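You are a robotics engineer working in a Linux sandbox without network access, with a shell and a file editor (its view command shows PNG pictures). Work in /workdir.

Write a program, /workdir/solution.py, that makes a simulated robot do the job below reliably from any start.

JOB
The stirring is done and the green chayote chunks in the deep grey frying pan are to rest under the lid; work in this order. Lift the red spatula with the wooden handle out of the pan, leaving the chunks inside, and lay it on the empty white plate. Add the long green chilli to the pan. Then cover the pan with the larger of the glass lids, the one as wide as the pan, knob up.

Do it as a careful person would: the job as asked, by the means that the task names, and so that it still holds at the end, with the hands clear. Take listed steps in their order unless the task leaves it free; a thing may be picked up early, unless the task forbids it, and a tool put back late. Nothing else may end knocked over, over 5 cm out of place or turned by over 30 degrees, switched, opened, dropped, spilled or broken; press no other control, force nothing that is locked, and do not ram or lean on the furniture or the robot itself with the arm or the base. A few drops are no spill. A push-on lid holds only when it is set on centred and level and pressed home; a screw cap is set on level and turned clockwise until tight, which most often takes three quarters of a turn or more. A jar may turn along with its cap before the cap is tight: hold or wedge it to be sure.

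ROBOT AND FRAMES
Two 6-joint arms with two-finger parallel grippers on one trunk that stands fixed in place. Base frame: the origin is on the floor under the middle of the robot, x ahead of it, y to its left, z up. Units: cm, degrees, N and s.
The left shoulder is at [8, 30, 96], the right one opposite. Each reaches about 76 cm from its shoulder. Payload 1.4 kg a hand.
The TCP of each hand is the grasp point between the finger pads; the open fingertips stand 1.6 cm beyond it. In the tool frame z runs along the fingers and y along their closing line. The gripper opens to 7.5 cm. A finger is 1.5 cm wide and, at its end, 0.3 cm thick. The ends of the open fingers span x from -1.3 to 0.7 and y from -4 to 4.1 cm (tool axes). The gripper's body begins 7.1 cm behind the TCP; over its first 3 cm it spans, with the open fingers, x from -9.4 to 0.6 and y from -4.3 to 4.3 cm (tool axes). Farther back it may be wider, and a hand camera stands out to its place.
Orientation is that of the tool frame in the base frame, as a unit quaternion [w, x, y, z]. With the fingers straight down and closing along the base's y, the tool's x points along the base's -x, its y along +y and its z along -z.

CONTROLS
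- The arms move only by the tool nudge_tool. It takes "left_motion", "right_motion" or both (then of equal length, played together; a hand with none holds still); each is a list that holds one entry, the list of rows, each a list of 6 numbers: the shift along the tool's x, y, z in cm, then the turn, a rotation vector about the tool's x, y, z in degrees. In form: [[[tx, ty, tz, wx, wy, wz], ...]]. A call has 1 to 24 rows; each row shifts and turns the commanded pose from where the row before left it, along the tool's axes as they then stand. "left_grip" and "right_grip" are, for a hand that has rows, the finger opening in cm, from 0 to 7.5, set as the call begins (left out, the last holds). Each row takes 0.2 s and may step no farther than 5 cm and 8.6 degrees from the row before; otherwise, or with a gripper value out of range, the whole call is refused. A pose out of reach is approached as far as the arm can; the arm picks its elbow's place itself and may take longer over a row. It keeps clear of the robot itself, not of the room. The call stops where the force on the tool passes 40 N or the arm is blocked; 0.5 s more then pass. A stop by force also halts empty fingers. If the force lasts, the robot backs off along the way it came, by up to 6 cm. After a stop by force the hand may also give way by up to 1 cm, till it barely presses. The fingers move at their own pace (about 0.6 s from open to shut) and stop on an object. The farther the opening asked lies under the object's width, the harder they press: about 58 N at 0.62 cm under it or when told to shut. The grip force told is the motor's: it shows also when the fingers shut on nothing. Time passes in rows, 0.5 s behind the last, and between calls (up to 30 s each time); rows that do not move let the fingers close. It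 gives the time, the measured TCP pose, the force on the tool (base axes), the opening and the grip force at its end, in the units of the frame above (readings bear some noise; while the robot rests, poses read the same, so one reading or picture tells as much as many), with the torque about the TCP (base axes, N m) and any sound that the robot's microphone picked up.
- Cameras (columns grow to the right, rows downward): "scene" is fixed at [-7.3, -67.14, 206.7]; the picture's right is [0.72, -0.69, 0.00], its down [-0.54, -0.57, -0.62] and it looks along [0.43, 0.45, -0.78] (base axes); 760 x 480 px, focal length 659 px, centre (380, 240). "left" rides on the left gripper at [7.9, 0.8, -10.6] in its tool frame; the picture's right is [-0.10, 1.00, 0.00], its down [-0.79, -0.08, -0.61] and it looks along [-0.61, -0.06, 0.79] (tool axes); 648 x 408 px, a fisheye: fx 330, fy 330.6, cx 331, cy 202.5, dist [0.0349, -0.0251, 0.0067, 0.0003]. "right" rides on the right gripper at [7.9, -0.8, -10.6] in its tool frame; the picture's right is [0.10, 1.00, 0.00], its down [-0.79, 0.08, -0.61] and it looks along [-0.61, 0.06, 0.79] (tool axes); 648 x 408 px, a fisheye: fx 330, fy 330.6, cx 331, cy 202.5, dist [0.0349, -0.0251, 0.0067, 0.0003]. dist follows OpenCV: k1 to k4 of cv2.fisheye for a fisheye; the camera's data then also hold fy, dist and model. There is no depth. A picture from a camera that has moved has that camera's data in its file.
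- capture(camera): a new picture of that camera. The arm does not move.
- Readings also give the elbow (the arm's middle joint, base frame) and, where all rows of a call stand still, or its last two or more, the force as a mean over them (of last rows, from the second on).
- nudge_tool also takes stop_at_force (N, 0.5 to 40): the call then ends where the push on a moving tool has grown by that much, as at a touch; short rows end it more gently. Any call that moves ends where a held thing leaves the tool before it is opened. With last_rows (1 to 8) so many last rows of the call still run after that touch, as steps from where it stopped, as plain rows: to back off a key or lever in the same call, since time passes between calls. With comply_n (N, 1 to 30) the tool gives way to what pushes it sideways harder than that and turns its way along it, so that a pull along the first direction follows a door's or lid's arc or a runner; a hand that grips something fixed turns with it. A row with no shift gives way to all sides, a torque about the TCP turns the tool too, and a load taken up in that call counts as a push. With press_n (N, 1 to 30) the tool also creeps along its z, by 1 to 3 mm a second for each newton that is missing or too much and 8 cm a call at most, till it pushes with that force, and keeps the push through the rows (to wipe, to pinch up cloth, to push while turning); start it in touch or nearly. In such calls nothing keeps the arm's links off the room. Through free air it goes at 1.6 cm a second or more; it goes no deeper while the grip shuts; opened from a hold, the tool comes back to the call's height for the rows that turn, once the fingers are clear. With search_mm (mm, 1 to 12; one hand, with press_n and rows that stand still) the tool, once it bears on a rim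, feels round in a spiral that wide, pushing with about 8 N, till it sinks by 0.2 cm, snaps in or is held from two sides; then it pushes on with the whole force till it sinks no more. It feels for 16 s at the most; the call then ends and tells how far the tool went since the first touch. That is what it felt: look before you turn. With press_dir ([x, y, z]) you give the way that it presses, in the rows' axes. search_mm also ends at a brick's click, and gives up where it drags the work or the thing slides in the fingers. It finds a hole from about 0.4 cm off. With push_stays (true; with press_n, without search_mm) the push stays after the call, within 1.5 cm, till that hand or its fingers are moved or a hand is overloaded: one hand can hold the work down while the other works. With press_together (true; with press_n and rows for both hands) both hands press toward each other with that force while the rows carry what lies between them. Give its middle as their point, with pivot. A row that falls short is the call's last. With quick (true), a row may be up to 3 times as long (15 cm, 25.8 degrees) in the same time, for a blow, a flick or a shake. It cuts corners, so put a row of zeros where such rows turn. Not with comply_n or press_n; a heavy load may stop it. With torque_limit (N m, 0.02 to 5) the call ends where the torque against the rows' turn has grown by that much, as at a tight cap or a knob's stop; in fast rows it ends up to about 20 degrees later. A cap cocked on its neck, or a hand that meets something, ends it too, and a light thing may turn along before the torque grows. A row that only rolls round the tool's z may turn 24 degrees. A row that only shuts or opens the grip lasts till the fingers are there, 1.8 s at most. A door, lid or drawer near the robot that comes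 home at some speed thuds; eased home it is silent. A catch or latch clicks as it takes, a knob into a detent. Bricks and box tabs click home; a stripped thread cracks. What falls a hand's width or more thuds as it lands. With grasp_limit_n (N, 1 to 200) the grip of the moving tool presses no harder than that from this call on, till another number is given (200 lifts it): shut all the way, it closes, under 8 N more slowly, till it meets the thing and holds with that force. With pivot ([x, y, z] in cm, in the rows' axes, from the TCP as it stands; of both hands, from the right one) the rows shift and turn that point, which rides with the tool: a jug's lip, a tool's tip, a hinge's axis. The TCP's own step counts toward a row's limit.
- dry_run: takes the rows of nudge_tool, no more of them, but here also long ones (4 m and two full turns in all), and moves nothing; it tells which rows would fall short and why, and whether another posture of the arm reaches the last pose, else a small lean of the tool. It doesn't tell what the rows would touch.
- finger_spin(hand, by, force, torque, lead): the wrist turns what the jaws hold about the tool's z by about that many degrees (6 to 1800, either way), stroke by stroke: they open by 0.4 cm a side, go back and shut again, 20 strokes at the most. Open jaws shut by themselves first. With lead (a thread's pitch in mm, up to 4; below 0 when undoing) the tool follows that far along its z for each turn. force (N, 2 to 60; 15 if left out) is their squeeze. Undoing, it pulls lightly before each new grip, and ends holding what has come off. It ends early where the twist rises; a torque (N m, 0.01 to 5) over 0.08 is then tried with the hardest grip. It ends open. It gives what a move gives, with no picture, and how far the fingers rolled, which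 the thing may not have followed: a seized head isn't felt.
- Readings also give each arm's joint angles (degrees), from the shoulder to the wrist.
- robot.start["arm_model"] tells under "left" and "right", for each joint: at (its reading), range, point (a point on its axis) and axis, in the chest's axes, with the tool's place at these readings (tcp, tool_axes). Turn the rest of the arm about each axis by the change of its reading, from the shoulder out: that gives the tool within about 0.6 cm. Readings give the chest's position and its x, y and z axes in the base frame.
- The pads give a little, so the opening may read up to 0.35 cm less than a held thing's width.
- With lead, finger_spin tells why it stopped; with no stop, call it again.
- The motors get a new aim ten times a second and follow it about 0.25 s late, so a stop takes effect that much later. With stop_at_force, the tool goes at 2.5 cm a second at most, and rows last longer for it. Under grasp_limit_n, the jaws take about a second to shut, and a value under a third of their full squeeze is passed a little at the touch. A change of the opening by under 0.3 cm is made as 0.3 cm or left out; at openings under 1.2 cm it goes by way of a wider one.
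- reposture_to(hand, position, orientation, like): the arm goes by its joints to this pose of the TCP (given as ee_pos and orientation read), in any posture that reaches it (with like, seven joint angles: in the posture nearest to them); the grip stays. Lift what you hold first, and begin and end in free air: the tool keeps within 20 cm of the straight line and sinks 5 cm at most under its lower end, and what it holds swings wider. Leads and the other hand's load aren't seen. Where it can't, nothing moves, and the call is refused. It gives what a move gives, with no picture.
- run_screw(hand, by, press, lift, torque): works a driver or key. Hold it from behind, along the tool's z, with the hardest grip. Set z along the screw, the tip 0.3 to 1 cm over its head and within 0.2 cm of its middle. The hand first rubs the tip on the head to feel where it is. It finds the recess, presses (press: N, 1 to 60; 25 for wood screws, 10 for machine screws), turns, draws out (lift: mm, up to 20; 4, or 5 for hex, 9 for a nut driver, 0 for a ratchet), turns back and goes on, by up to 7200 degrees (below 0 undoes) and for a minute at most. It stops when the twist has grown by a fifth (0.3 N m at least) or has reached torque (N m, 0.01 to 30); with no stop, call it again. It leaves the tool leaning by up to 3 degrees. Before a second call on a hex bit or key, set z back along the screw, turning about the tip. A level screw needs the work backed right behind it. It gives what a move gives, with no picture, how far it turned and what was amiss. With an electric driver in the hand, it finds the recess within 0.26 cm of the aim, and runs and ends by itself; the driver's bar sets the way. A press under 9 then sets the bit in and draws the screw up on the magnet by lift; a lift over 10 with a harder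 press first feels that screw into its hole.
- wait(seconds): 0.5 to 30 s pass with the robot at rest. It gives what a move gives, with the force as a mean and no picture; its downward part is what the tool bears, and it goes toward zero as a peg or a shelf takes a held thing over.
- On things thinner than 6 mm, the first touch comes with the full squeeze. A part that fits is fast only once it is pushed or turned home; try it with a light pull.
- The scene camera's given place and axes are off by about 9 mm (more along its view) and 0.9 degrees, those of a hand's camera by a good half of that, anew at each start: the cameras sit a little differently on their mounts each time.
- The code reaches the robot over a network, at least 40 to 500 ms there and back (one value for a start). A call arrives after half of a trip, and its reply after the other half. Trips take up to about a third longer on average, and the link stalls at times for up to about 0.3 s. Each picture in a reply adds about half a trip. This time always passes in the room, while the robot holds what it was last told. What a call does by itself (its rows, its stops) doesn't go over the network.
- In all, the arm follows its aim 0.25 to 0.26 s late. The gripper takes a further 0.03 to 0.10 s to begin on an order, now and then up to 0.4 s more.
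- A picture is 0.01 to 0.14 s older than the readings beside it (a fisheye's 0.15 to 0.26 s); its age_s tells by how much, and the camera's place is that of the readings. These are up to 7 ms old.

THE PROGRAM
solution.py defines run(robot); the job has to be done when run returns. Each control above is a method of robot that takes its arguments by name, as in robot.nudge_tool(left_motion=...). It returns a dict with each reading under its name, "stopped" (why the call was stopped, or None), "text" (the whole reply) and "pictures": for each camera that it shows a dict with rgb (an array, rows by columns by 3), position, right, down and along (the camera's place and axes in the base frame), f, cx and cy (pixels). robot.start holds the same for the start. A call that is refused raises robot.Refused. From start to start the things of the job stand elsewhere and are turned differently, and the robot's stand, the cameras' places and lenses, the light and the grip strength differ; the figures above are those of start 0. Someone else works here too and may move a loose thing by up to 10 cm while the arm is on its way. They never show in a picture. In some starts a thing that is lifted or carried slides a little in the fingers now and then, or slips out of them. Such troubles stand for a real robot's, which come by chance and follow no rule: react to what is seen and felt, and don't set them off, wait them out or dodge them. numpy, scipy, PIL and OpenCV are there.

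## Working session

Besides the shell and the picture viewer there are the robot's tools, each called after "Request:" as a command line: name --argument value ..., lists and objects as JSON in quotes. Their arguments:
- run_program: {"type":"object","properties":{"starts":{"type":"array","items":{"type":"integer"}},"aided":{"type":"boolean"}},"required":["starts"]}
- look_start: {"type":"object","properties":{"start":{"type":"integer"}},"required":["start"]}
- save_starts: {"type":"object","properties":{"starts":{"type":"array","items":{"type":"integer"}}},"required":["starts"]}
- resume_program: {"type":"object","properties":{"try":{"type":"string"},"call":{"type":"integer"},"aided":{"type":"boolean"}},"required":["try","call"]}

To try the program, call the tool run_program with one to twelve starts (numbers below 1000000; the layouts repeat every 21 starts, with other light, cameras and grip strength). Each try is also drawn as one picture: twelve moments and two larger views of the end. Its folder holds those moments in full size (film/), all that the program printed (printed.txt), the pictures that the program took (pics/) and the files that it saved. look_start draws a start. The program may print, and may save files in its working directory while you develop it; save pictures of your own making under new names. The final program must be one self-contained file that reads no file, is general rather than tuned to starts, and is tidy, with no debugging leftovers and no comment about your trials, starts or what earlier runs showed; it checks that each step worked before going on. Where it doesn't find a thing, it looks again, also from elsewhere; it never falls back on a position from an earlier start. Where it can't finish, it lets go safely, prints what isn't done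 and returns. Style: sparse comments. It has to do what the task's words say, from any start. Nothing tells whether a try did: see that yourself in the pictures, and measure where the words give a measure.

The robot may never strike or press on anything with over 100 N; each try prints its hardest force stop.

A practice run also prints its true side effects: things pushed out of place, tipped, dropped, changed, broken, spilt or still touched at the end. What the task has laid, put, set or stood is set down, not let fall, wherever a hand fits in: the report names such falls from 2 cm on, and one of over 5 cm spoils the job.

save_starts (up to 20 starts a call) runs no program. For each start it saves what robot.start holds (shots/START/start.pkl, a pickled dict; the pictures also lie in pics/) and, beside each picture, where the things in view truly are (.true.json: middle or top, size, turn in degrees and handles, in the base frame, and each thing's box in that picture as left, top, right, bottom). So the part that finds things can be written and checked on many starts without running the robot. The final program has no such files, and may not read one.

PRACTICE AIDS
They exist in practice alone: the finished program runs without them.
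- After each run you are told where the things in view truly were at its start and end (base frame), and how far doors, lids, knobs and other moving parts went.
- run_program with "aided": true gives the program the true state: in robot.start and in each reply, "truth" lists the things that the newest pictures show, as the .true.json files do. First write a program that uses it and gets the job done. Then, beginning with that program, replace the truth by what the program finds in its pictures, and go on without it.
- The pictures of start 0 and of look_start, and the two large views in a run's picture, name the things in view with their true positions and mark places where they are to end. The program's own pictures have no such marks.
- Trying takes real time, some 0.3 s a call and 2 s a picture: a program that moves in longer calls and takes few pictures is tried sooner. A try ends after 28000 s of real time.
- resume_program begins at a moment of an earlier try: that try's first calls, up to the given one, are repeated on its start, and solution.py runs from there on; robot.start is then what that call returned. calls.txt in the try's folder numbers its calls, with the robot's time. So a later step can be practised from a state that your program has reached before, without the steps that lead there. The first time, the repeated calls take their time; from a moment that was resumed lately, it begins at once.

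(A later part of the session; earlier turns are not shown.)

```bash
cd /workdir && ls && cat mk.sh && wc -l src/*.py && cat src/a_core.py
```

```text
dev
mk.sh
pics
runs
shots
solution.py
src
start0
#!/bin/sh
cd /workdir; cat src/a_core.py src/b_see.py src/c_job.py $1 > solution.py; python -c "import solution"; rm -rf __pycache__
  460 src/a_core.py
   70 src/aided.py
  131 src/b_see.py
  434 src/c_job.py
   23 src/exp.py
   33 src/exp_base.py
   81 src/z_dev.py
 1232 total
"""Spatula onto the plate, chilli into the pan, large lid onto the pan. Units: cm, degrees, N."""
import itertools

import cv2
import numpy as np
from scipy.optimize import least_squares
from scipy.spatial import cKDTree
from scipy.spatial.transform import Rotation

UP = np.array([0.0, 0.0, 1.0])

# The robot
SIGN = {"left": 1, "right": -1}
UPPER_ARM, FOREARM, WRIST_LINK, ELBOW_ZERO = 26.4, 25.22, 7.39, 13.75
WRIST_TO_TCP = np.array([4.38, 0.0, 16.65])
JOINT_MIN = np.array([-148, -88, 26, -88, 2, -118])
JOINT_MAX = np.array([173, 118, 175, 88, 178, 118])
AIM_MIN = JOINT_MIN - [0, 0, 7, 0, 0, 0]
PARKED = np.array([-8.0, -25, 82, 80, 90, 0])
GIVE = np.array([0, 0.0035, 0.0060, 0.033, 0, 0])  # degrees for each N cm
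OPEN = 7.5
FINGER_CORNER = np.array([0.7, 0.0, 1.6])
SEEN_TIPS, SEEN_TIP_SPREAD = np.array([0.68, 0.0, 1.28]), 7.7
OFFSET_MEAN = np.array([0, 0.4, 0, 0.5, 0, 0, 0, 0, 0, 0, 0, 0])
OFFSET_SPREAD = np.array([0.3, 0.3, 0.3, 3, 1.5, 3, 0.3, 0.3, 0.3, 0.2, 0.2, 0.2])

# The things; heights are above the thing's foot
USUAL_WORKTOP = 90.0
PAN_RADIUS, PAN_HEIGHT, FOOD_HEIGHT = 14.5, 7.8, 4.0
LID_RADIUS, LID_SEAT, LID_CLEARANCE, LID_WEIGHT = 14.3, 7.5, 3.5, 10.0
KNOB_RADIUS, KNOB_HEIGHT = 2.25, 6.5
PLATE_RADIUS, PLATE_HEIGHT = 9.95, 1.9
BLADE_TIP, BLADE_MIDDLE, HANDLE_END = -12.6, -8.2, 18.6
CHILLI_RADIUS = 0.95
# Hue, spread of hue, least chroma
COLOURS = {"red": (2, 17, 50), "wood": (32, 13, 50), "food": (60, 16, 30), "green": (115, 30, 18)}


class Unfinished(Exception):
    """A step of the job could not be done."""


class Mishap(Exception):
    """Something went wrong that another attempt may put right."""


# ---------------------------------------------------------------- geometry

def unit(v):
    v = np.asarray(v, float)
    return v / np.maximum(np.linalg.norm(v, axis=-1, keepdims=True), 1e-9)


def cross(a, b):
    return np.array([a[1] * b[2] - a[2] * b[1], a[2] * b[0] - a[0] * b[2], a[0] * b[1] - a[1] * b[0]])


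def rotation(vector):
    return cv2.Rodrigues(np.radians(np.asarray(vector, float)))[0]


def rotation_vector(matrix):
    return Rotation.from_matrix(matrix).as_rotvec(degrees=True)


def heading(yaw):
    return np.array([np.cos(np.radians(yaw)), np.sin(np.radians(yaw)), 0.0])


def yaw_of(v):
    return np.degrees(np.arctan2(v[1], v[0]))


def apart(a, b):
    """Distance as seen from above."""
    return np.linalg.norm(np.asarray(a)[..., :2] - np.asarray(b)[..., :2], axis=-1)


def at_height(point, z):
    return np.array([point[0], point[1], z])


def attitude(yaw, lean, roll=0.0):
    """Tool axes with the fingers leaning from straight down toward yaw, then rolled about that heading."""
    return rotation([0, 0, yaw]) @ rotation([roll, 0, 0]) @ rotation([0, -lean, 0]) @ np.diag([-1.0, 1, -1])


def between(a, b, share):
    return a[0] + share * (b[0] - a[0]), a[1] @ rotation(share * rotation_vector(a[1].T @ b[1]))


def shoulder(side):
    return np.array([6.0, 30.0 * SIGN[side], 96.0])


def forward(side, q):
    sign = SIGN[side]
    out = heading(-sign * q[0])
    normal = cross(UP, out)
    upper, fore, link = (out * np.sin(a) + UP * np.cos(a)
                         for a in np.radians([q[1], q[1] + q[2] - ELBOW_ZERO, q[1] + q[2] + q[3]]))
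    wrist = shoulder(side) + 2 * out + UPPER_ARM * upper + FOREARM * fore + WRIST_LINK * link
    swing = np.radians(sign * (q[4] - 90))
    z = link * np.cos(swing) + normal * np.sin(swing)
    x = rotation(-sign * q[5] * z) @ cross(normal, link)
    axes = np.column_stack([x, cross(z, x), z])
    return wrist + axes @ WRIST_TO_TCP, axes


def inverse(side, position, axes):
    sign = SIGN[side]
    wrist = position - axes @ WRIST_TO_TCP - shoulder(side)
    out = heading(yaw_of(wrist))
    normal = cross(UP, out)
    x, z = axes[:, 0], axes[:, 2]
    link = unit(z - normal * (z @ normal))
    span = wrist - WRIST_LINK * link - 2 * out
    bend = np.arccos(np.clip((span @ span - UPPER_ARM ** 2 - FOREARM ** 2) / (2 * UPPER_ARM * FOREARM), -1, 1))
    lift = np.arctan2(span @ out, span[2]) - np.arctan2(FOREARM * np.sin(bend), UPPER_ARM + FOREARM * np.cos(bend))
    pitch = np.arctan2(link @ out, link[2]) % (2 * np.pi) - lift - bend
    level = cross(normal, link)
    roll = np.arctan2(cross(level, x) @ z, level @ x)
    angles = np.degrees([0, lift, bend, pitch, sign * np.arcsin(z @ normal), -sign * roll])
    return angles + [-sign * yaw_of(wrist), 0, ELBOW_ZERO, -ELBOW_ZERO, 90, 0]


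def joint_margin(q):
    return min((q - JOINT_MIN).min(), (JOINT_MAX - q).min())


def hand_spheres(gap):
    """Spheres (x, y, z, radius; tool frame) that cover the fingers, the gripper and its camera."""
    spheres = [[8.6, 0, -11.6, 2.0], [4, 0, -13, 1.2], [-4.4, 0, -13, 4.0], [-4.4, 0, -18, 4.0]]
    for s in (-1, 1):
        spheres += [[x, s * (gap / 2 + 0.15), 1.4, 0.2] for x in (-1.0, 0.5)]
        spheres += [[x, s * (gap / 2 + 0.6), -2.0, 0.6] for x in (-2.8, -0.5)]
        spheres += [[x, s * (gap / 2 + 1.0), -5.5, 1.0] for x in (-5.5, -1.5)]
        spheres += [[x, s * 3.3, -8.1, 1.0] for x in (-8.4, -5.7, -3.0, -0.4)]
    return np.array(spheres)


def lowest_point(pose, gap=OPEN):
    spheres = hand_spheres(gap)
    return (pose[0][2] + spheres[:, :3] @ pose[1][2] - spheres[:, 3]).min()


# ---------------------------------------------------------------- cameras

class View:
    """A picture with its lens and the best known place of its camera."""

    def __init__(self, picture, arm=None):
        self.rgb = np.ascontiguousarray(picture["rgb"], np.uint8)
        self.grey = cv2.cvtColor(self.rgb, cv2.COLOR_RGB2GRAY)
        self.eye = np.array(picture["position"], float)
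        self.axes = Rotation.from_matrix(np.column_stack([picture[k] for k in ("right", "down", "along")])).as_matrix()
        self.focal = np.array([picture["f"], picture.get("fy", picture["f"])], float)
        self.centre = np.array([picture["cx"], picture["cy"]], float)
        self.fisheye = np.r_[np.asarray(picture["dist"])[::-1], 1] if picture.get("model") == "fisheye" else None
        self.free = np.full(self.grey.shape, 255, np.uint8)
        self.cues = {}
        self.arm = arm
        if arm:
            tool = self.axes @ arm.mount_axes.T
            self.joints = inverse(arm.side, self.eye - tool @ arm.mount, tool)
            self.gap = arm.gap
            self.relocate()

    def relocate(self):
        self.eye, self.axes = self.arm.camera_at(self.joints)
        position, axes = self.arm.pose_at(self.joints)
        half = self.gap / 2
        finger = np.array([[0.9, half - 0.2, 1.6], [0.9, half + 0.5, 1.6], [-1.3, half - 0.2, 1.6],
                           [-1.3, half + 4.2, -6.0], [-2.0, half + 3.0, -8.5], [-7.0, half - 0.2, -7.1]])
        body = np.array([[x, y, z] for x, z in ((-0.6, -6.0), (0.6, -10.5)) for y in (-5.5, 0, 5.5)])
        self.free[:] = 255
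        self.cues = {}
        for part in (finger, finger * [1, -1, 1], body):
            outline = cv2.convexHull(self.project(position + part @ axes.T).astype(np.int32))
            cv2.fillConvexPoly(self.free, outline, 0)

    def project(self, points):
        local = (np.asarray(points, float) - self.eye) @ self.axes
        if self.fisheye is None:
            return local[..., :2] / np.maximum(local[..., 2:], 1e-3) * self.focal + self.centre
        angle = np.arctan2(np.hypot(local[..., 0], local[..., 1]), local[..., 2])
        radius = angle * np.polyval(self.fisheye, np.minimum(angle, 1.5) ** 2)
        return unit(local[..., :2]) * radius[..., None] * self.focal + self.centre

    def local_rays(self, pixels):
        flat = (np.asarray(pixels, float) - self.centre) / self.focal
        if self.fisheye is None:
            return unit(np.concatenate([flat, np.ones_like(flat[..., :1])], -1))
        angle = radius = np.linalg.norm(flat, axis=-1, keepdims=True)
        for _ in range(6):
            angle = radius / np.polyval(self.fisheye, angle ** 2)
        return np.concatenate([unit(flat) * np.sin(angle), np.cos(angle)], -1)

    def rays(self, pixels):
        return self.local_rays(pixels) @ self.axes.T

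    def cue(self, name):
        """For each pixel its brightness (a logarithm), or how well it has one of the COLOURS (0 to 1)."""
        if name not in self.cues:
            rgb = cv2.GaussianBlur(self.rgb.astype(np.float32), (0, 0), 0.8)
            if name == "light":
                image = np.log(rgb.mean(axis=2) + 20)
            else:
                hue, saturation, value = cv2.split(cv2.cvtColor(white_balanced(rgb), cv2.COLOR_RGB2HSV))
                middle, spread, chroma = COLOURS[name]
                off = np.abs((hue - middle + 180) % 360 - 180) / spread
                image = np.clip(2.5 - 2 * off, 0, 1) * np.clip(1.5 * saturation * value / chroma - 1, 0, 1)
            self.cues[name] = np.where(self.free > 0, image, np.nan).astype(np.float32)
        return self.cues[name]

    def sample(self, cue, points):
        """The cue at a 2-D array of points in the room; NaN outside the picture and behind the fingers."""
        pixels = np.clip(self.project(points), -1e4, 1e4).astype(np.float32)
        return cv2.remap(self.cue(cue), pixels, None, cv2.INTER_LINEAR, borderValue=np.nan)


def white_balanced(rgb):
    pixels = rgb[::4, ::4].reshape(-1, 3)
    low, high = pixels.min(axis=1), pixels.max(axis=1)
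    greys = pixels[(low > 90) & (high < 248) & (low > 0.7 * high)]
    return rgb / np.median(greys / greys.mean(axis=1, keepdims=True), axis=0) if len(greys) > 100 else rgb


def find_fingertips(greys):
    """Pixels of the open fingertips: what stays dark in all of a hand's pictures."""
    finger = np.s_[250:300, 195:230]
    bright = np.max([cv2.GaussianBlur(g, (0, 0), 0.7) / (np.median(g[finger]) + 40.0) for g in greys], axis=0)
    tips = []
    for columns, seed in ((slice(205, 290), (280, 212)), (slice(375, 460), (280, 452))):
        level = 0.6 * np.median(bright[finger]) + 0.4 * np.median(bright[105:140, columns])
        dark = cv2.morphologyEx((bright < level).astype(np.uint8), cv2.MORPH_OPEN, np.ones((3, 3)))
        labels = cv2.connectedComponents(dark)[1]
        blob = labels[:, columns] == labels[seed]
        row = np.argmax(blob.any(axis=1))
        if not dark[seed] or not 115 < row < 215:
            return None
        tips.append([columns.start + np.nonzero(blob[row:row + 4])[1].mean(), row - 0.5])
    return np.array(tips)


def match_features(views):
    """For each pair of views that overlap: their indices and the rays to the spots that both show."""
    sift = cv2.SIFT_create(1200, contrastThreshold=0.02)
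    features = {}
    for i, view in enumerate(views):
        spots, looks = sift.detectAndCompute(view.grey, cv2.erode(view.free, np.ones((25, 25))))
        if len(spots) > 20:
            rays = view.local_rays(np.array([s.pt for s in spots]) - 0.25)
            features[i] = rays, np.sqrt(looks / looks.sum(axis=1, keepdims=True))
    pairs = []
    for i, j in itertools.combinations(features, 2):
        cost = 1 - features[i][1] @ features[j][1].T
        best, two = cost.argmin(axis=1), np.partition(cost, 1, axis=1)[:, :2]
        good = (two[:, 0] < 0.6 * two[:, 1]) & (cost.argmin(axis=0)[best] == np.arange(len(best)))
        a, b = features[i][0][good], features[j][0][best[good]]
        if len(a) < 15 or np.linalg.norm(views[i].eye - views[j].eye) < 3:
            continue
        fits = cv2.findEssentialMat(a[:, :2] / a[:, 2:], b[:, :2] / b[:, 2:], np.eye(3), cv2.RANSAC, 0.999, 0.006)[1]
        if fits is not None and fits.sum() >= 12:
            pairs.append((i, j, a[fits[:, 0] > 0], b[fits[:, 0] > 0]))
    return pairs


def calibrate(arms, views):
    """Fit the arms' offsets so that the hand pictures agree. Tells whether they do, for each arm."""
    for arm in arms:
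        arm.fit_mount([v for v in views if v.arm is arm])
    pairs = match_features(views)

    def misses():
        cameras = [v.arm.camera_at(v.joints) for v in views]
        for i, j, a, b in pairs:
            base = unit(cameras[j][0] - cameras[i][0])
            a, b = a @ cameras[i][1].T, b @ cameras[j][1].T
            scale = np.sqrt(2.01 - (a @ base) ** 2 - (b @ base) ** 2)
            yield np.cross(a, b) @ base / scale * views[i].focal[0]

    def residuals(x, tolerance):
        for arm, part in zip(arms, x.reshape(len(arms), -1)):
            arm.set_offsets(OFFSET_MEAN + OFFSET_SPREAD * part)
        softened = [np.sign(e) * tolerance * np.sqrt(np.log1p((e / tolerance) ** 2) * 12 / (len(e) + 20))
                    for e in misses()]
        return np.concatenate(softened + [x])

    x = np.zeros(len(arms) * len(OFFSET_MEAN))
    for tolerance in (15, 4, 1.2):
        x = least_squares(residuals, x, args=(tolerance,), max_nfev=12).x
    residuals(x, 1)
    for view in views:
        view.relocate()
    agreeing = [pair for pair, e in zip(pairs, misses()) if np.median(np.abs(e)) < 1.5]
    return all(sum(arm in (views[i].arm, views[j].arm) for i, j, _, _ in agreeing) >= 4 for arm in arms)


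# ---------------------------------------------------------------- arms

class Arm:
    """One arm. Poses are (position, axes) of the true TCP: the readings corrected by the fitted offsets."""

    def __init__(self, robot, side):
        self.robot, self.side = robot, side
        self.read(robot.start)
        self.home = self.aim = self.joints
        self.sag = np.zeros(6)
        self.first_view = View(robot.start["pictures"][side])
        axes = np.array(robot.start["arm_model"][side]["tool_axes"]).T
        self.mount = axes.T @ (self.first_view.eye - self.reading[0])
        self.mount_axes = Rotation.from_matrix(axes.T @ self.first_view.axes).as_matrix()
        self.camera_to_tips = SEEN_TIPS - self.mount
        self.set_offsets(OFFSET_MEAN)

    def read(self, reply):
        w, x, y, z = reply[self.side + "_orientation"]
        self.reading = np.array(reply[self.side + "_ee_pos"], float), Rotation.from_quat([x, y, z, w]).as_matrix()
        self.joints = inverse(self.side, *self.reading)
        self.gap = reply[self.side + "_finger_gap"]
        self.force = np.array(reply[self.side + "_contact_force"], float)

    def fit_mount(self, views):
        tips = find_fingertips([v.grey for v in [self.first_view] + views])
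        if tips is None:
            return
        rays = self.first_view.local_rays(tips) @ self.mount_axes.T
        depths = np.linalg.lstsq(np.column_stack([-rays[0], rays[1]]), [0, SEEN_TIP_SPREAD, 0], rcond=None)[0]
        points = rays * depths[:, None]
        level = np.linalg.norm(points[1] - points[0] - [0, SEEN_TIP_SPREAD, 0]) < 0.35
        if level and np.linalg.norm(self.mount + points.mean(axis=0) - SEEN_TIPS) < 2.2:
            self.camera_to_tips = points.mean(axis=0)

    def set_offsets(self, offsets):
        self.joint_offsets, self.mount_turn = offsets[:6], rotation(offsets[6:9])
        self.shift = forward(self.side, self.home)[0] - forward(self.side, self.home + offsets[:6])[0] + offsets[9:]

    def pose_at(self, joints):
        position, axes = forward(self.side, joints + self.joint_offsets)
        return position + self.shift, axes

    def camera_at(self, joints):
        position, axes = self.pose_at(joints)
        return (position + axes @ (SEEN_TIPS - self.mount_turn @ self.camera_to_tips),
                axes @ self.mount_turn @ self.mount_axes)

    def joints_for(self, position, axes):
        return inverse(self.side, position - self.shift, axes) - self.joint_offsets

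    def reaches(self, position, axes):
        return joint_margin(self.joints_for(position, axes)) >= 3

    def over(self, position, axes, z, leeway=10):
        """The point at height z over position, drawn toward the robot as far as the reach needs."""
        points = (at_height(position, z) - [back, 0, 0] for back in np.arange(0, leeway + 0.1, 0.5))
        return next((point for point in points if self.reaches(point, axes)), None)

    @property
    def pose(self):
        return self.pose_at(self.joints)

    def follow(self, path, grip=None, rest=0, **options):
        """Run through the postures of path, one a row."""
        aims = [self.aim] + [np.clip(q - self.sag, AIM_MIN, JOINT_MAX) for q in path]
        poses = [forward(self.side, q) for q in aims + aims[-1:] * rest]
        rows = [np.r_[a[1].T @ (b[0] - a[0]), rotation_vector(a[1].T @ b[1])].tolist()
                for a, b in zip(poses, poses[1:])]
        if grip is not None:
            options[self.side + "_grip"] = float(grip)
        for first in range(0, len(rows), 24):
            reply = self.robot.nudge_tool(**{self.side + "_motion": [rows[first:first + 24]]}, **options)
            self.read(reply)
            if reply["stopped"] or "out of reach" in reply["text"]:
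                self.aim, self.sag = self.joints, np.zeros(6)
                raise Mishap(reply["stopped"] or f"the {self.side} arm fell short")
        # The next move makes up for what load and friction have left over.
        self.aim = aims[-1]
        self.sag = 0.4 * self.sag + 0.6 * (self.joints - self.aim)

    def eased(self, posture, speed):
        """Postures along posture(0..1) that start and end gently and move at most speed cm a row."""
        fine = [forward(self.side, posture(s)) for s in np.linspace(0, 1, 17)]
        steps = max(max(np.linalg.norm(b[0] - a[0]), np.linalg.norm(rotation_vector(a[1].T @ b[1])) / 1.9)
                    for a, b in zip(fine, fine[1:])) * 16 / speed
        pace = np.ones(1) if steps < 0.4 else np.r_[0.4, np.ones(int(np.ceil(max(steps - 0.8, 0)))), 0.4]
        return [posture(s) for s in np.cumsum(pace) / pace.sum()]

    def swing(self, joints, floor, **options):
        """Go by the joints, in an arch high enough to keep the hand above floor."""
        start = self.aim + self.sag
        floor = min(floor, lowest_point(self.pose_at(start)), lowest_point(self.pose_at(joints))) - 0.3

        def posture(share):
            return start + share * (joints - start) - [0, arch * np.sin(np.pi * share), 0, 0, 0, 0]

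        for arch in range(0, 40, 3):
            if all(lowest_point(self.pose_at(posture(s))) > floor for s in np.linspace(0, 1, 15)):
                break
        self.follow(self.eased(posture, 4.0), **options)

    def move(self, position, axes, speed=2.5, **options):
        start, goal = self.pose_at(self.aim + self.sag), (np.asarray(position, float), axes)

        def posture(share):
            return np.clip(self.joints_for(*between(start, goal, share)), AIM_MIN, JOINT_MAX)

        self.follow(self.eased(posture, speed), **options)

    def settle(self, position, axes, tolerance=0.25, speed=1.2):
        """Move and correct. Gives the distance that is left."""
        for _ in range(4):
            self.move(position, axes, speed)
            miss = np.linalg.norm(self.pose[0] - position)
            if miss < tolerance:
                break
        return miss

    def re_aim(self, aim):
        """Change what the arm bears, not where it is."""
        start, posture, self.sag = self.aim, self.joints, np.zeros(6)
        self.follow(self.eased(lambda s: start + s * (aim - start), 0.8))
        self.sag = posture - self.aim

    def take_weight(self, newtons):
        height = forward(self.side, self.joints)[0][2]
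        levers = np.degrees([height - forward(self.side, self.joints + turn)[0][2] for turn in np.eye(6)])
        self.re_aim(self.joints - newtons * levers * GIVE)

    def grip(self, opening, force=200, rows=7):
        self.follow([], grip=opening, rest=rows, grasp_limit_n=force)

    def capture(self):
        # Pictures lag behind the readings, so the arm first comes to rest.
        self.read(self.robot.wait(seconds=0.5))
        return View(self.robot.capture(camera=self.side)["pictures"][self.side], self)

    def viewpoint(self, target, distance, floor, twist=None, bearing=0.0, slant=0.0, unlike=()):
        """The posture that shows the target from near the wanted direction, but not as the views unlike do."""
        eye = SEEN_TIPS - self.camera_to_tips
        sight = unit([0, 0, 7] - eye)
        across = unit(cross(sight, [0, 1, 0]))
        frame = np.column_stack([sight, across, cross(sight, across)])
        outward = yaw_of(target - shoulder(self.side))
        best, least = None, np.inf
        for tilt, side in itertools.product(range(5, 80, 5), range(-60, 61, 20)):
            cost = abs(tilt - slant) + 0.1 * abs(side - bearing)
            if cost >= least:
                continue
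            gaze = rotation([0, 0, outward + side]) @ rotation([0, 90 - tilt, 0])
            if any(unit(target - view.eye) @ gaze[:, 0] > np.cos(np.radians(22)) for view in unlike):
                continue
            for spin in range(0, 360, 10):
                axes = gaze @ rotation([spin, 0, 0]) @ frame.T
                position = target - distance * gaze[:, 0] - axes @ eye
                q = self.joints_for(position, axes)
                total = cost + (0.03 * np.abs(q - self.joints).sum() if twist is None else 0.5 * abs(q[5] - twist))
                if total < least and joint_margin(q) > 3 and lowest_point((position, axes)) > floor:
                    best, least = q, total
        return best
```

```bash
cd /workdir && cat src/b_see.py
```

```text
# ---------------------------------------------------------------- finding things
# A thing's place is (x, y, z, yaw, pitch). Round things have their origin under their middle;
# the spatula and the chilli have it where they balance, with x toward the handle's end or the stem.

def circle(radius, z, count):
    angles = np.linspace(0, 2 * np.pi, count, endpoint=False)
    return np.column_stack([radius * np.cos(angles), radius * np.sin(angles), np.full(count, z)])


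def round_edge(cue, contrast, radius, z, count):
    return cue, contrast, circle(radius, z, count), circle(1, 0, count)


def long_edge(cue, contrast, stations, half_widths, ends, z=0.0):
    points = [[x, s * w, z] for x, w in zip(stations, half_widths) for s in (-1, 1)]
    normals = [[0, s, 0] for _ in stations for s in (-1, 1)]
    points += [[x, y, z] for x, y in ends]
    normals += [[np.sign(x - np.mean(stations)), 0, 0] for x, _ in ends]
    return cue, contrast, np.array(points, float), np.array(normals, float)


# Each edge of an outline: the cue, its typical step from outside to inside, points and outward normals.
OUTLINES = {
    "pan": [round_edge("light", -0.4, PAN_RADIUS, PAN_HEIGHT, 48)],
    "plate": [round_edge("light", 0.05, PLATE_RADIUS, PLATE_HEIGHT, 48)],
    "lid": [round_edge("light", -0.4, KNOB_RADIUS, KNOB_HEIGHT, 20), round_edge("light", -0.1, LID_RADIUS, 0.7, 30)],
    "spatula": [long_edge("red", 0.7, np.linspace(-11.5, -6, 6), [2.55] * 6,
                          [(x, y) for x in (BLADE_TIP + 0.1, -3.85) for y in (-1, 0, 1)]),
                long_edge("wood", 0.7, np.linspace(-3, 15, 13), np.linspace(0.65, 1.2, 13), [(HANDLE_END, 0)])],
    "chilli": [long_edge("green", 0.7, np.linspace(-6, 3, 10), [0.3, 0.45, 0.58, 0.68, 0.77, 0.85, 0.9, 0.9, 0.88, 0.82],
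                         [(-6.9, 0), (3.7, -0.4), (3.7, 0.4)])],
}
PAN_HANDLE = [long_edge("light", -0.4, np.linspace(22, 33, 8), [1.6] * 8, [(35.5, 0)], z=9.0)]
LEAST_AGREEMENT = {"pan": 0.25, "plate": 0.3, "lid": 0.2, "spatula": 0.35, "chilli": 0.25}


def placed(points, places):
    """Points of a thing's own frame in the room, for one place or an array of them."""
    places = np.asarray(places, float)
    turns = Rotation.from_euler("ZY", places[..., 3:] * [1, -1], degrees=True).as_matrix()
    return places[..., None, :3] + np.asarray(points, float) @ np.swapaxes(turns, -1, -2)


def grid(*axes):
    return np.stack(np.meshgrid(*axes, indexing="ij"), -1).astype(float)


def agreement(views, outline, places, width):
    """How well the views show the outline at each of the places: near 1 for a clear edge all round."""
    if len(places) > 4000:
        return np.concatenate([agreement(views, outline, half, width) for half in np.array_split(places, 2)])
    total, count = np.zeros(len(places)), np.zeros(len(places))
    for cue, contrast, points, normals in outline:
        inside, outside = placed(points - width * normals, places), placed(points + width * normals, places)
        for view in views:
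            inner = view.sample(cue, inside)
            steps = np.tanh((inner - view.sample(cue, outside)) / contrast)
            if cue == "light":
                # A thing has much the same shade all along its edge.
                shade = np.take_along_axis(np.sort(inner), np.isfinite(inner).sum(axis=1, keepdims=True) // 2, 1)
                steps /= 1 + ((inner - shade) / (0.1 + abs(contrast))) ** 2
            total += np.nansum(steps, axis=1)
            count += np.isfinite(steps).sum(axis=1)
    size = sum(len(edge[2]) for edge in outline)
    return total / np.maximum(count, size * min(0.5 * len(views), 1.5))


def refine(views, outline, place, steps):
    """The place nearby that the views agree with best. A step of zero keeps that coordinate."""
    moves = grid(*[[0, -s, s] if s else [0] for s in steps]).reshape(-1, 5)
    for scale, width in ((1, 0.6), (0.5, 0.35), (0.25, 0.2), (0.12, 0.15)):
        for _ in range(5):
            best = agreement(views, outline, place + scale * moves, width).argmax()
            place = place + scale * moves[best]
            if best == 0:
                break
    return place, agreement(views, outline, place[None], 0.35)[0]


def best_fit(views, outline, guesses, steps):
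    scores, fits = agreement(views, outline, guesses, 0.6), []
    while len(fits) < 3 and len(guesses):
        best = guesses[scores.argmax()]
        fits.append(refine(views, outline, best, steps))
        others = np.linalg.norm(guesses[:, :3] - best[:3], axis=1) > 2
        guesses, scores = guesses[others], scores[others]
    return max(fits, key=lambda fit: fit[1])


def colour_peaks(views, colours, size, xs, ys, levels):
    """On each level, the middle of the patch where the views show most of the colours, by their weights."""
    peaks = []
    for z in levels:
        points = grid(xs, ys, [z])[:, :, 0]
        seen = np.array([sum(weight * view.sample(cue, points) for cue, weight in colours.items()) for view in views])
        plan = np.nansum(seen, axis=0) / (np.isfinite(seen).sum(axis=0) + 1)
        peaks.append(points.reshape(-1, 3)[cv2.GaussianBlur(plan, (0, 0), size / (xs[1] - xs[0])).argmax()])
    return np.array(peaks)


def clutter(views, points):
    """How much the views show on a 2-D array of points that is not plain surface."""
    light = np.array([view.sample("light", points) for view in views])
    edges = np.hypot(*np.gradient(light, axis=(1, 2)))
    return np.nansum(np.clip(edges / 0.02 - 0.7, 0, 1)) / max(np.isfinite(edges).sum(), 1)


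def find(name, views, around, span, levels):
    """The best place for the thing within span of a point and near one of the levels, and its agreement."""
    xs, ys = (np.arange(middle - span, middle + span + 0.5) for middle in around[:2])
    steps = [0.5, 0.5, 0.5 if len(levels) > 1 else 0, 0, 0]
    if name in ("spatula", "chilli"):
        colour, size, middle, turns, pitches = {
            "spatula": ("red", 2, BLADE_MIDDLE, range(0, 360, 3), range(-10, 41, 5)),
            "chilli": ("green", 1.5, 0, range(0, 360, 8), range(-15, 16, 15))}[name]
        peaks = colour_peaks(views, {colour: 1}, size, xs, ys, levels)
        guesses = np.concatenate([grid(*peak[:, None], turns, pitches).reshape(-1, 5) for peak in peaks])
        guesses[:, :3] = placed([[-middle, 0, 0]], guesses)[:, 0]
        steps[3:] = turns.step, turns.step
    else:
        guesses = grid(xs, ys, levels, [0], [0]).reshape(-1, 5)
    place, score = best_fit(views, OUTLINES[name], guesses, steps)
    if name == "lid":
        # The glass's edge tells the lid's size, but only the knob is sharp enough to place it.
        place = refine(views, OUTLINES[name][:1], place, steps)[0]
    if name == "pan":
        turned = grid(*place[:3, None], range(0, 360, 2), [0]).reshape(-1, 5)
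        place = turned[agreement(views, PAN_HANDLE, turned, 1.0).argmax()]
    return place, score
```

```bash
cd /workdir && cat src/c_job.py
```

```text
# ---------------------------------------------------------------- the job

# Points on each thing's surface, to keep the hands off it.
SURFACES = {
    "pan": np.vstack([circle(r, z, 90) for r, z in ((12, 1), (13.2, 3), (13.9, 5), (14.2, 6.5), (14.4, PAN_HEIGHT))]
                     + [circle(r, PAN_HEIGHT, 90)[40:51] for r in (15.6, 16.8)]
                     + [np.linspace([15, y, PAN_HEIGHT], [35.5, y, 10.3], 21) for y in (-1.5, 1.5)]),
    "plate": circle(PLATE_RADIUS, PLATE_HEIGHT, 60),
    "lid": np.vstack([circle(r, z, 90) for r, z in ((LID_RADIUS, 1), (11, 2.4), (7, 3.4), (KNOB_RADIUS, 7.3))]),
    "spatula": np.vstack([edge[2] for edge in OUTLINES["spatula"]]),
    "chilli": OUTLINES["chilli"][0][2],
}
# Heights over the worktop at which a thing's origin may lie
HEIGHTS = {"pan": [0], "plate": [0], "lid": range(9), "spatula": range(10), "chilli": range(1, 9)}
# Finger opening to take a thing, and the least and most while it is held
OPENINGS = {"spatula": (3.8, 0.25, 1.9), "chilli": (4.2, 0.7, 2.3), "lid": (OPEN, 3.9, 5.0)}
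# Distance, slant and bearing of the views that place a thing; wrist twist and distance of those that calibrate
LOOKS = ((36, 0, 0), (33, 35, -60), (33, 35, 60))
CALIBRATION_LOOKS = ((110, 42), (110, 28), (55, 38), (0, 42), (-55, 30), (-110, 40))
WORK_MIDDLE = np.array([55.0, 0.0])


class Cook:
    def __init__(self, robot):
        self.robot = robot
        self.left, self.right = Arm(robot, "left"), Arm(robot, "right")
        self.worktop = USUAL_WORKTOP
        self.scene_shift = np.zeros(3)
        self.places = {}
        self.held = None

    # ---- moving about

    @property
    def floor(self):
        """The height above which a hand clears everything on the worktop."""
        lid = self.places["lid"][2] if "lid" in self.places else self.worktop
        return max(self.worktop + 11.5, lid + KNOB_HEIGHT + 2)

    def above(self, arm, position, axes, rise=0.0):
        return arm.over(position, axes, position[2] + max(rise, self.floor - lowest_point((position, axes))))

    def withdraw(self, arm):
        position, axes = arm.pose
        lack = self.floor - lowest_point(arm.pose)
        if lack > 0.5:
            clear = self.above(arm, position, axes)
            arm.move(position + [-4, 0, lack] if clear is None else clear, axes, 2.0)

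    def park(self, arm):
        if np.abs(arm.joints - PARKED).max() > 5:
            self.withdraw(arm)
            arm.swing(PARKED, self.floor, grip=OPEN)

    def choose(self, arm, name, options):
        """Of (cost, position, axes), the pose that is cheapest once reach and room for the hand are counted."""
        others = cKDTree(np.vstack([placed(SURFACES[n], place) for n, place in self.places.items() if n != name]))
        spheres = hand_spheres(OPENINGS[name][0])
        best, least = None, np.inf
        for cost, position, axes in sorted(options, key=lambda option: option[0]):
            if cost >= least:
                break
            if not (arm.reaches(position, axes) and arm.reaches(position + 2 * UP, axes)):
                continue
            middles = position + spheres[:, :3] @ axes.T
            room = min((others.query(middles)[0] - spheres[:, 3]).min(), middles[0, 2] - spheres[0, 3] - self.worktop)
            cost += 12 * max(0, 1.5 - room) ** 2
            if cost < least and room > -0.5 and self.above(arm, position, axes) is not None:
                best, least = (position, axes), cost
        if best is None:
            raise Mishap(f"no way to reach with the {name}")
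        return best

    # ---- looking

    def scene(self):
        view = View(self.robot.capture(camera="scene")["pictures"]["scene"])
        view.eye += self.scene_shift
        return view

    def look(self, arm, target, distance, **direction):
        """A list of the view of the target; empty where the arm finds no place to look from."""
        for farther in (0, 8, 16, 24):
            joints = arm.viewpoint(np.asarray(target[:3]), distance + farther, self.floor + 2.5, **direction)
            if joints is not None:
                arm.swing(joints, self.floor + 1, grip=OPEN)
                return [arm.capture()]
        return []

    def look_round(self, arm, target):
        self.withdraw(arm)
        views = []
        for distance, slant, bearing in LOOKS:
            views += self.look(arm, target, distance, slant=slant, bearing=bearing, unlike=views)
        return views

    def spot(self, name, views, around, span):
        """Note the thing's place if the views show it, and tell whether they do."""
        if not views:
            return False
        place, score = find(name, views, around, span, self.worktop + np.array(HEIGHTS[name]))
        if score >= LEAST_AGREEMENT[name]:
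            self.places[name] = place
        return score >= LEAST_AGREEMENT[name]

    def hints(self, arm, name):
        """Where to look for a thing: where it was last seen, where the scene camera shows it, then all about."""
        if name in self.places:
            yield self.places[name][:3]
        yield find(name, [self.scene()], WORK_MIDDLE, 60, [self.worktop + min(HEIGHTS[name])])[0][:3]
        for x, y in ((52, 25), (52, 0), (52, 50), (68, 15), (68, 40)):
            yield np.array([x, y * SIGN[arm.side], self.worktop])

    def locate(self, arm, name):
        """Place the thing from new views, and give these."""
        middle = {"lid": KNOB_HEIGHT, "pan": PAN_HEIGHT}.get(name, 0) * UP
        for hint in self.hints(arm, name):
            for _ in range(2):
                views = self.look_round(arm, hint + middle)
                if not self.spot(name, views, hint, 25):
                    break
                if apart(self.places[name], hint) < 12:
                    return views
                hint = self.places[name][:3]
        raise Unfinished(f"the {name} was not found")

    def still_there(self, name, view, tolerance=1.0):
        place, score = refine([view], OUTLINES[name][:1] if name == "lid" else OUTLINES[name],
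                              self.places[name], [0.5, 0.5, 0, 0, 0])
        return score >= LEAST_AGREEMENT[name] and apart(place, self.places[name]) < tolerance

    def survey(self):
        """Calibrate the arms on the food in the pan, and note where the things are."""
        for arm in (self.left, self.right):
            position, axes = arm.pose
            arm.move([min(position[0], 32), position[1], self.worktop + 11], axes, 4.0)
            arm.swing(PARKED, self.floor)
        scene = self.scene()
        views = []
        for _ in range(3):
            area = np.arange(25.0, 85), np.arange(-60.0, 60), [self.worktop + FOOD_HEIGHT]
            food = colour_peaks([scene] + views, {"food": 1, "red": 1, "wood": -0.5}, 7, *area)[0]
            views = []
            for arm in (self.left, self.right):
                for twist, distance in CALIBRATION_LOOKS:
                    views += self.look(arm, food + 2 * UP, distance, twist=twist)
                views += self.look(arm, [WORK_MIDDLE[0], 30 * SIGN[arm.side], self.worktop], 42)
                self.park(arm)
            agreed = calibrate([self.left, self.right], views)
            pan, score = find("pan", views, food, 12, USUAL_WORKTOP + np.arange(-6, 7))
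            if agreed and score >= LEAST_AGREEMENT["pan"]:
                break
            scene = self.scene()
        else:
            raise Unfinished("the pan was not found")
        self.places["pan"], self.worktop = pan, pan[2]
        for name in ("plate", "lid"):
            place, score = find(name, views, pan, 60, [self.worktop])
            if score >= LEAST_AGREEMENT[name] / 2:
                self.places[name] = place
        self.spot("chilli", views, pan, 50)
        if self.spot("spatula", views, pan, 25):
            spatula = self.places["spatula"]
            nearby = spatula + grid(range(-7, 8), range(-7, 8), [0], [0], [0]).reshape(-1, 5)
            seen, score = best_fit([scene], OUTLINES["spatula"], nearby, [0.5, 0.5, 0, 0, 0])
            if score >= LEAST_AGREEMENT["spatula"]:
                self.scene_shift = (spatula - seen)[:3]

    # ---- picking up and setting down

    def reach_for(self, arm, name, options):
        """Bring the open fingers round the thing, following it if it is moved meanwhile. Gives the pose."""
        for _ in range(3):
            position, axes = self.choose(arm, name, options())
            arm.swing(arm.joints_for(self.above(arm, position, axes), axes), self.floor, grip=OPENINGS[name][0])
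            if self.still_there(name, arm.capture()):
                break
            self.locate(arm, name)
        else:
            raise Mishap(f"the {name} does not stay where it was seen")
        arm.move(position + 1.5 * UP - 2 * axes[:, 2], axes)
        if arm.settle(position, axes) > 1.2:
            raise Mishap(f"the fingers did not get to the {name}")
        return position, axes

    def take(self, arm, name, force):
        arm.grip(0, force)
        self.held = arm, name, arm.pose
        if not self.holds():
            self.let_go()
            raise Mishap(f"the fingers missed the {name}")

    def holds(self):
        arm, name, _ = self.held
        return OPENINGS[name][1] < arm.gap < OPENINGS[name][2]

    def carry(self, position, axes, tolerance=1.0, speed=2.0):
        arm, name, _ = self.held
        if position is None:
            raise Mishap(f"the {name} cannot be lifted clear")
        miss = arm.settle(position, axes, tolerance, speed)
        if arm.gap < 0.25:
            raise Mishap(f"the {name} slipped out")
        if miss > tolerance + 1.2:
            raise Mishap(f"the {name} is caught on something")

    def lower(self, position, axes):
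        for height in (1.5, 0.7, 0):
            self.held[0].move(position + height * UP, axes, 1.0)

    def let_go(self):
        arm, name, _ = self.held
        arm.re_aim(arm.joints)
        self.held = None
        arm.grip(min(arm.gap + 2.2, OPEN), rows=5)

    def recover(self):
        """After a mishap: put back what is still in the hand, and get both hands clear."""
        if self.held:
            arm, name, (position, axes) = self.held
            if arm.gap < 0.25:
                self.places[name][:2] = arm.pose[0][:2]
            else:
                if apart(arm.pose[0], position) > 3:
                    self.withdraw(arm)
                    arm.move(at_height(position, arm.pose[0][2]), axes, 2.0)
                self.lower(position, axes)
            self.let_go()
        for arm in (self.left, self.right):
            self.park(arm)

    def has_moved(self, name, other):
        """Whether the plate or the pan has left its noted place, asking one camera after the other."""
        place, views = self.places[name], []
        for camera in (lambda: [self.held[0].capture()], lambda: [self.scene()],
                       lambda: self.look(other, place, 45, slant=45)):
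            views += camera()
            if self.still_there(name, views[-1], 1.3):
                return False
        return self.spot(name, views, place, 13) and apart(self.places[name], place) > 1

    # ---- the spatula

    def spatula_grasps(self):
        place = self.places["spatula"]
        for along, turn, lean, roll in itertools.product((0.3, 2.5), (0, 180), range(0, 51, 3), range(-45, 46, 3)):
            axes = attitude(place[3] + turn, lean, roll)
            position = self.off_worktop(placed([[along, 0, -0.1]], place)[0], axes, "spatula")
            yield abs(roll) + 0.1 * abs(lean - 25) + 4 * along, position, axes

    def off_worktop(self, position, axes, name):
        return position + UP * max(0, self.worktop - lowest_point((position, axes), OPENINGS[name][0]))

    def spatula_rests(self, grasp, on_edge, views):
        """Ways to lay the spatula across the plate, with its handle over bare worktop."""
        plate = self.places["plate"]
        frame = (placed(np.eye(3), self.places["spatula"]) - self.places["spatula"][:3]).T
        in_hand = frame.T @ grasp
        skew = np.degrees(np.arctan2(in_hand[1, 2], -in_hand[2, 2]))
        roll = 40 * np.sign(skew) - skew if on_edge else -skew / 2
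        position = plate[:3] + (PLATE_HEIGHT + (1.3 if on_edge else 0.5)) * UP
        overhang = grid(np.arange(PLATE_RADIUS + 2, HANDLE_END + 2.5, 0.4), np.arange(-2.4, 2.5, 0.4), [1.5])[:, :, 0]
        for yaw in range(-180, 180, 10):
            crowded = clutter(views, plate[:3] + overhang @ rotation([0, 0, yaw]).T)
            for pitch in (0, -8, 8):
                axes = rotation([0, 0, yaw]) @ rotation([0, pitch, 0]) @ rotation([roll, 0, 0]) @ in_hand
                yield 200 * crowded ** 2 + abs(pitch) + 0.05 * abs(yaw + 30), position, axes

    def move_spatula(self):
        arm = self.right
        plate_views = self.locate(arm, "plate")
        self.locate(arm, "spatula")
        position, grasp = self.reach_for(arm, "spatula", self.spatula_grasps)
        # Fingers that meet the flat handle askew would turn it on its edge if they pressed hard.
        self.take(arm, "spatula", 25 if abs(grasp[2, 1]) < 0.3 else 7)
        self.carry(position + 2 * UP, grasp, 1.5, 1.0)
        self.carry(self.above(arm, position, grasp, 8), grasp, speed=1.5)
        height = arm.pose[0][2]
        for _ in range(3):
            position, axes = self.choose(arm, "spatula", self.spatula_rests(grasp, arm.gap < 0.82, plate_views))
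            self.carry(arm.over(position, axes, height), axes, 1.5)
            self.carry(position + 5 * UP, axes)
            if not self.has_moved("plate", self.left):
                break
        self.lower(position, axes)
        self.let_go()
        self.places["spatula"][:3] = position
        self.park(self.left)

    def spatula_on_plate(self):
        views = self.locate(self.right, "spatula")
        if apart(self.places["spatula"], self.places["plate"]) > 20:
            return False
        if not self.spot("plate", views, self.places["plate"], 13):
            self.locate(self.right, "plate")
        spatula, plate = self.places["spatula"], self.places["plate"]
        return apart(spatula, plate) < 5 and apart(placed([[3, 0, 0]], spatula)[0], plate) < 7

    # ---- the chilli

    def chilli_grasps(self):
        place = self.places["chilli"]
        for along, turn, lean, roll in itertools.product((0, -2, 2), (0, 180), range(0, 51, 5), range(-40, 41, 4)):
            axes = attitude(place[3] + turn, lean, roll)
            position = self.off_worktop(placed([[along, 0, 0]], place)[0], axes, "chilli")
            yield abs(roll) + 0.3 * abs(lean - 25) + 4 * abs(along), position, axes

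    def chilli_rests(self, grasp):
        """Ways to lay the chilli on the food, clear of the pan's wall."""
        pan, chilli = self.places["pan"], self.places["chilli"]
        ends = (placed([[-7, 0, 0], [0, 0, 0], [5.3, 0, 0]], chilli) - grasp[0]) @ grasp[1]
        outward = yaw_of(pan[:3] - shoulder("right"))
        for short, turn, lean, roll in itertools.product((0, 2, 4, 6, 7.5), range(-60, 61, 15), range(10, 56, 5),
                                                         range(-30, 31, 10)):
            axes = attitude(outward + turn, lean, roll)
            points = pan[:3] - short * heading(outward) + (FOOD_HEIGHT + CHILLI_RADIUS) * UP + (ends - ends[1]) @ axes.T
            if apart(points, pan).max() < PAN_RADIUS - 3:
                cost = 4 * abs(points[0, 2] - points[2, 2]) + 0.3 * abs(roll) + 0.03 * abs(turn) + 0.5 * short
                yield cost, points[1] - axes @ ends[1], axes

    def move_chilli(self):
        arm = self.right
        self.locate(arm, "chilli")
        self.reach_for(arm, "chilli", self.chilli_grasps)
        self.take(arm, "chilli", 12)
        grasp = arm.pose
        self.carry(self.above(arm, *grasp), grasp[1], speed=1.5)
        for _ in range(3):
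            position, axes = self.choose(arm, "chilli", self.chilli_rests(grasp))
            self.carry(self.above(arm, position, axes), axes)
            if not self.has_moved("pan", self.left):
                break
        self.lower(position, axes)
        self.let_go()
        self.places["chilli"][:3] = position
        self.park(self.left)

    def chilli_in_pan(self):
        self.spot("pan", self.locate(self.right, "chilli"), self.places["pan"], 13)
        chilli, pan = self.places["chilli"], self.places["pan"]
        return apart(placed([[-6, 0, 0], [4, 0, 0]], chilli), pan).max() < PAN_RADIUS

    # ---- the lid

    def knob_grasp(self, foot, lean, turn=0):
        """The pose that has the knob well within the finger pads, for a lid whose foot is there."""
        axes = attitude(yaw_of(foot - shoulder("left")) + turn, lean)
        return foot + (KNOB_HEIGHT - 2.3) * UP - axes @ FINGER_CORNER, axes

    def lid_seat(self, lean, turn=0):
        return self.knob_grasp(self.places["pan"][:3] + LID_SEAT * UP, lean, turn)

    def lid_grasps(self):
        for lean, turn in itertools.product(range(30, 67, 2), range(-45, 46, 15)):
            seat, axes = self.lid_seat(lean)
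            if self.left.reaches(seat + LID_CLEARANCE * UP, axes):
                yield lean + 0.2 * abs(turn), *self.knob_grasp(self.places["lid"][:3], lean, turn)

    def seat_lid(self, arm):
        """Leave the lid's weight to the pan and circle a little, so that the lid sinks into the rim all round."""
        arm.re_aim(arm.joints)
        arm.sag = np.zeros(6)
        position, axes = arm.pose
        shares = np.linspace(0, 1, 25)[1:]
        arm.follow([arm.joints_for(position + 1.6 * np.sin(np.pi * s) ** 0.5 * heading(900 * s) - 0.8 * UP, axes)
                    for s in shares])

    def move_lid(self):
        arm = self.left
        self.park(self.right)
        self.locate(arm, "lid")
        position, axes = self.reach_for(arm, "lid", self.lid_grasps)
        lean = np.degrees(np.arccos(-axes[2, 2]))
        self.take(arm, "lid", 200)
        arm.take_weight(LID_WEIGHT)
        height = self.lid_seat(lean)[0][2] + LID_CLEARANCE
        self.carry(position + 2 * UP, axes, 1.5, 0.8)
        self.carry(arm.over(position, axes, height), axes, 0.7, 1.2)
        for _ in range(3):
            position, axes = self.lid_seat(lean)
            self.carry(arm.over(position, axes, height), axes, 0.5)
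            if not self.has_moved("pan", self.right):
                break
        self.lower(position, axes)
        self.seat_lid(arm)
        self.let_go()
        self.places["lid"][:3] = self.places["pan"][:3] + LID_SEAT * UP
        self.park(self.right)

    def lid_on_pan(self):
        self.locate(self.left, "lid")
        lid, pan = self.places["lid"], self.places["pan"]
        return apart(lid, pan) < 1.3 and abs(lid[2] - pan[2] - LID_SEAT) < 1.2

    # ---- all together

    def attempt(self, action, check):
        reason = "it did not end up where it should"
        for _ in range(5):
            try:
                action()
                if check():
                    return
            except (Mishap, self.robot.Refused) as mishap:
                reason = str(mishap)
                print("Trying again:", reason)
                self.get_clear()
        raise Unfinished(reason)

    def get_clear(self):
        for _ in range(4):
            try:
                return self.recover()
            except (Mishap, self.robot.Refused) as mishap:
                print("While getting clear:", mishap)


def run(robot):
    cook = Cook(robot)
    steps = [("find the pan", cook.survey, lambda: True),
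             ("lay the spatula on the plate", cook.move_spatula, cook.spatula_on_plate),
             ("add the chilli to the pan", cook.move_chilli, cook.chilli_in_pan),
             ("cover the pan with the large lid", cook.move_lid, cook.lid_on_pan)]
    try:
        while steps:
            cook.attempt(*steps[0][1:])
            steps.pop(0)
        print("The spatula is on the plate, the chilli is in the pan and the lid is on.")
    except Unfinished as reason:
        print(f"Not done: {'; '.join(step[0] for step in steps)} ({reason}).")
    finally:
        cook.get_clear()
```

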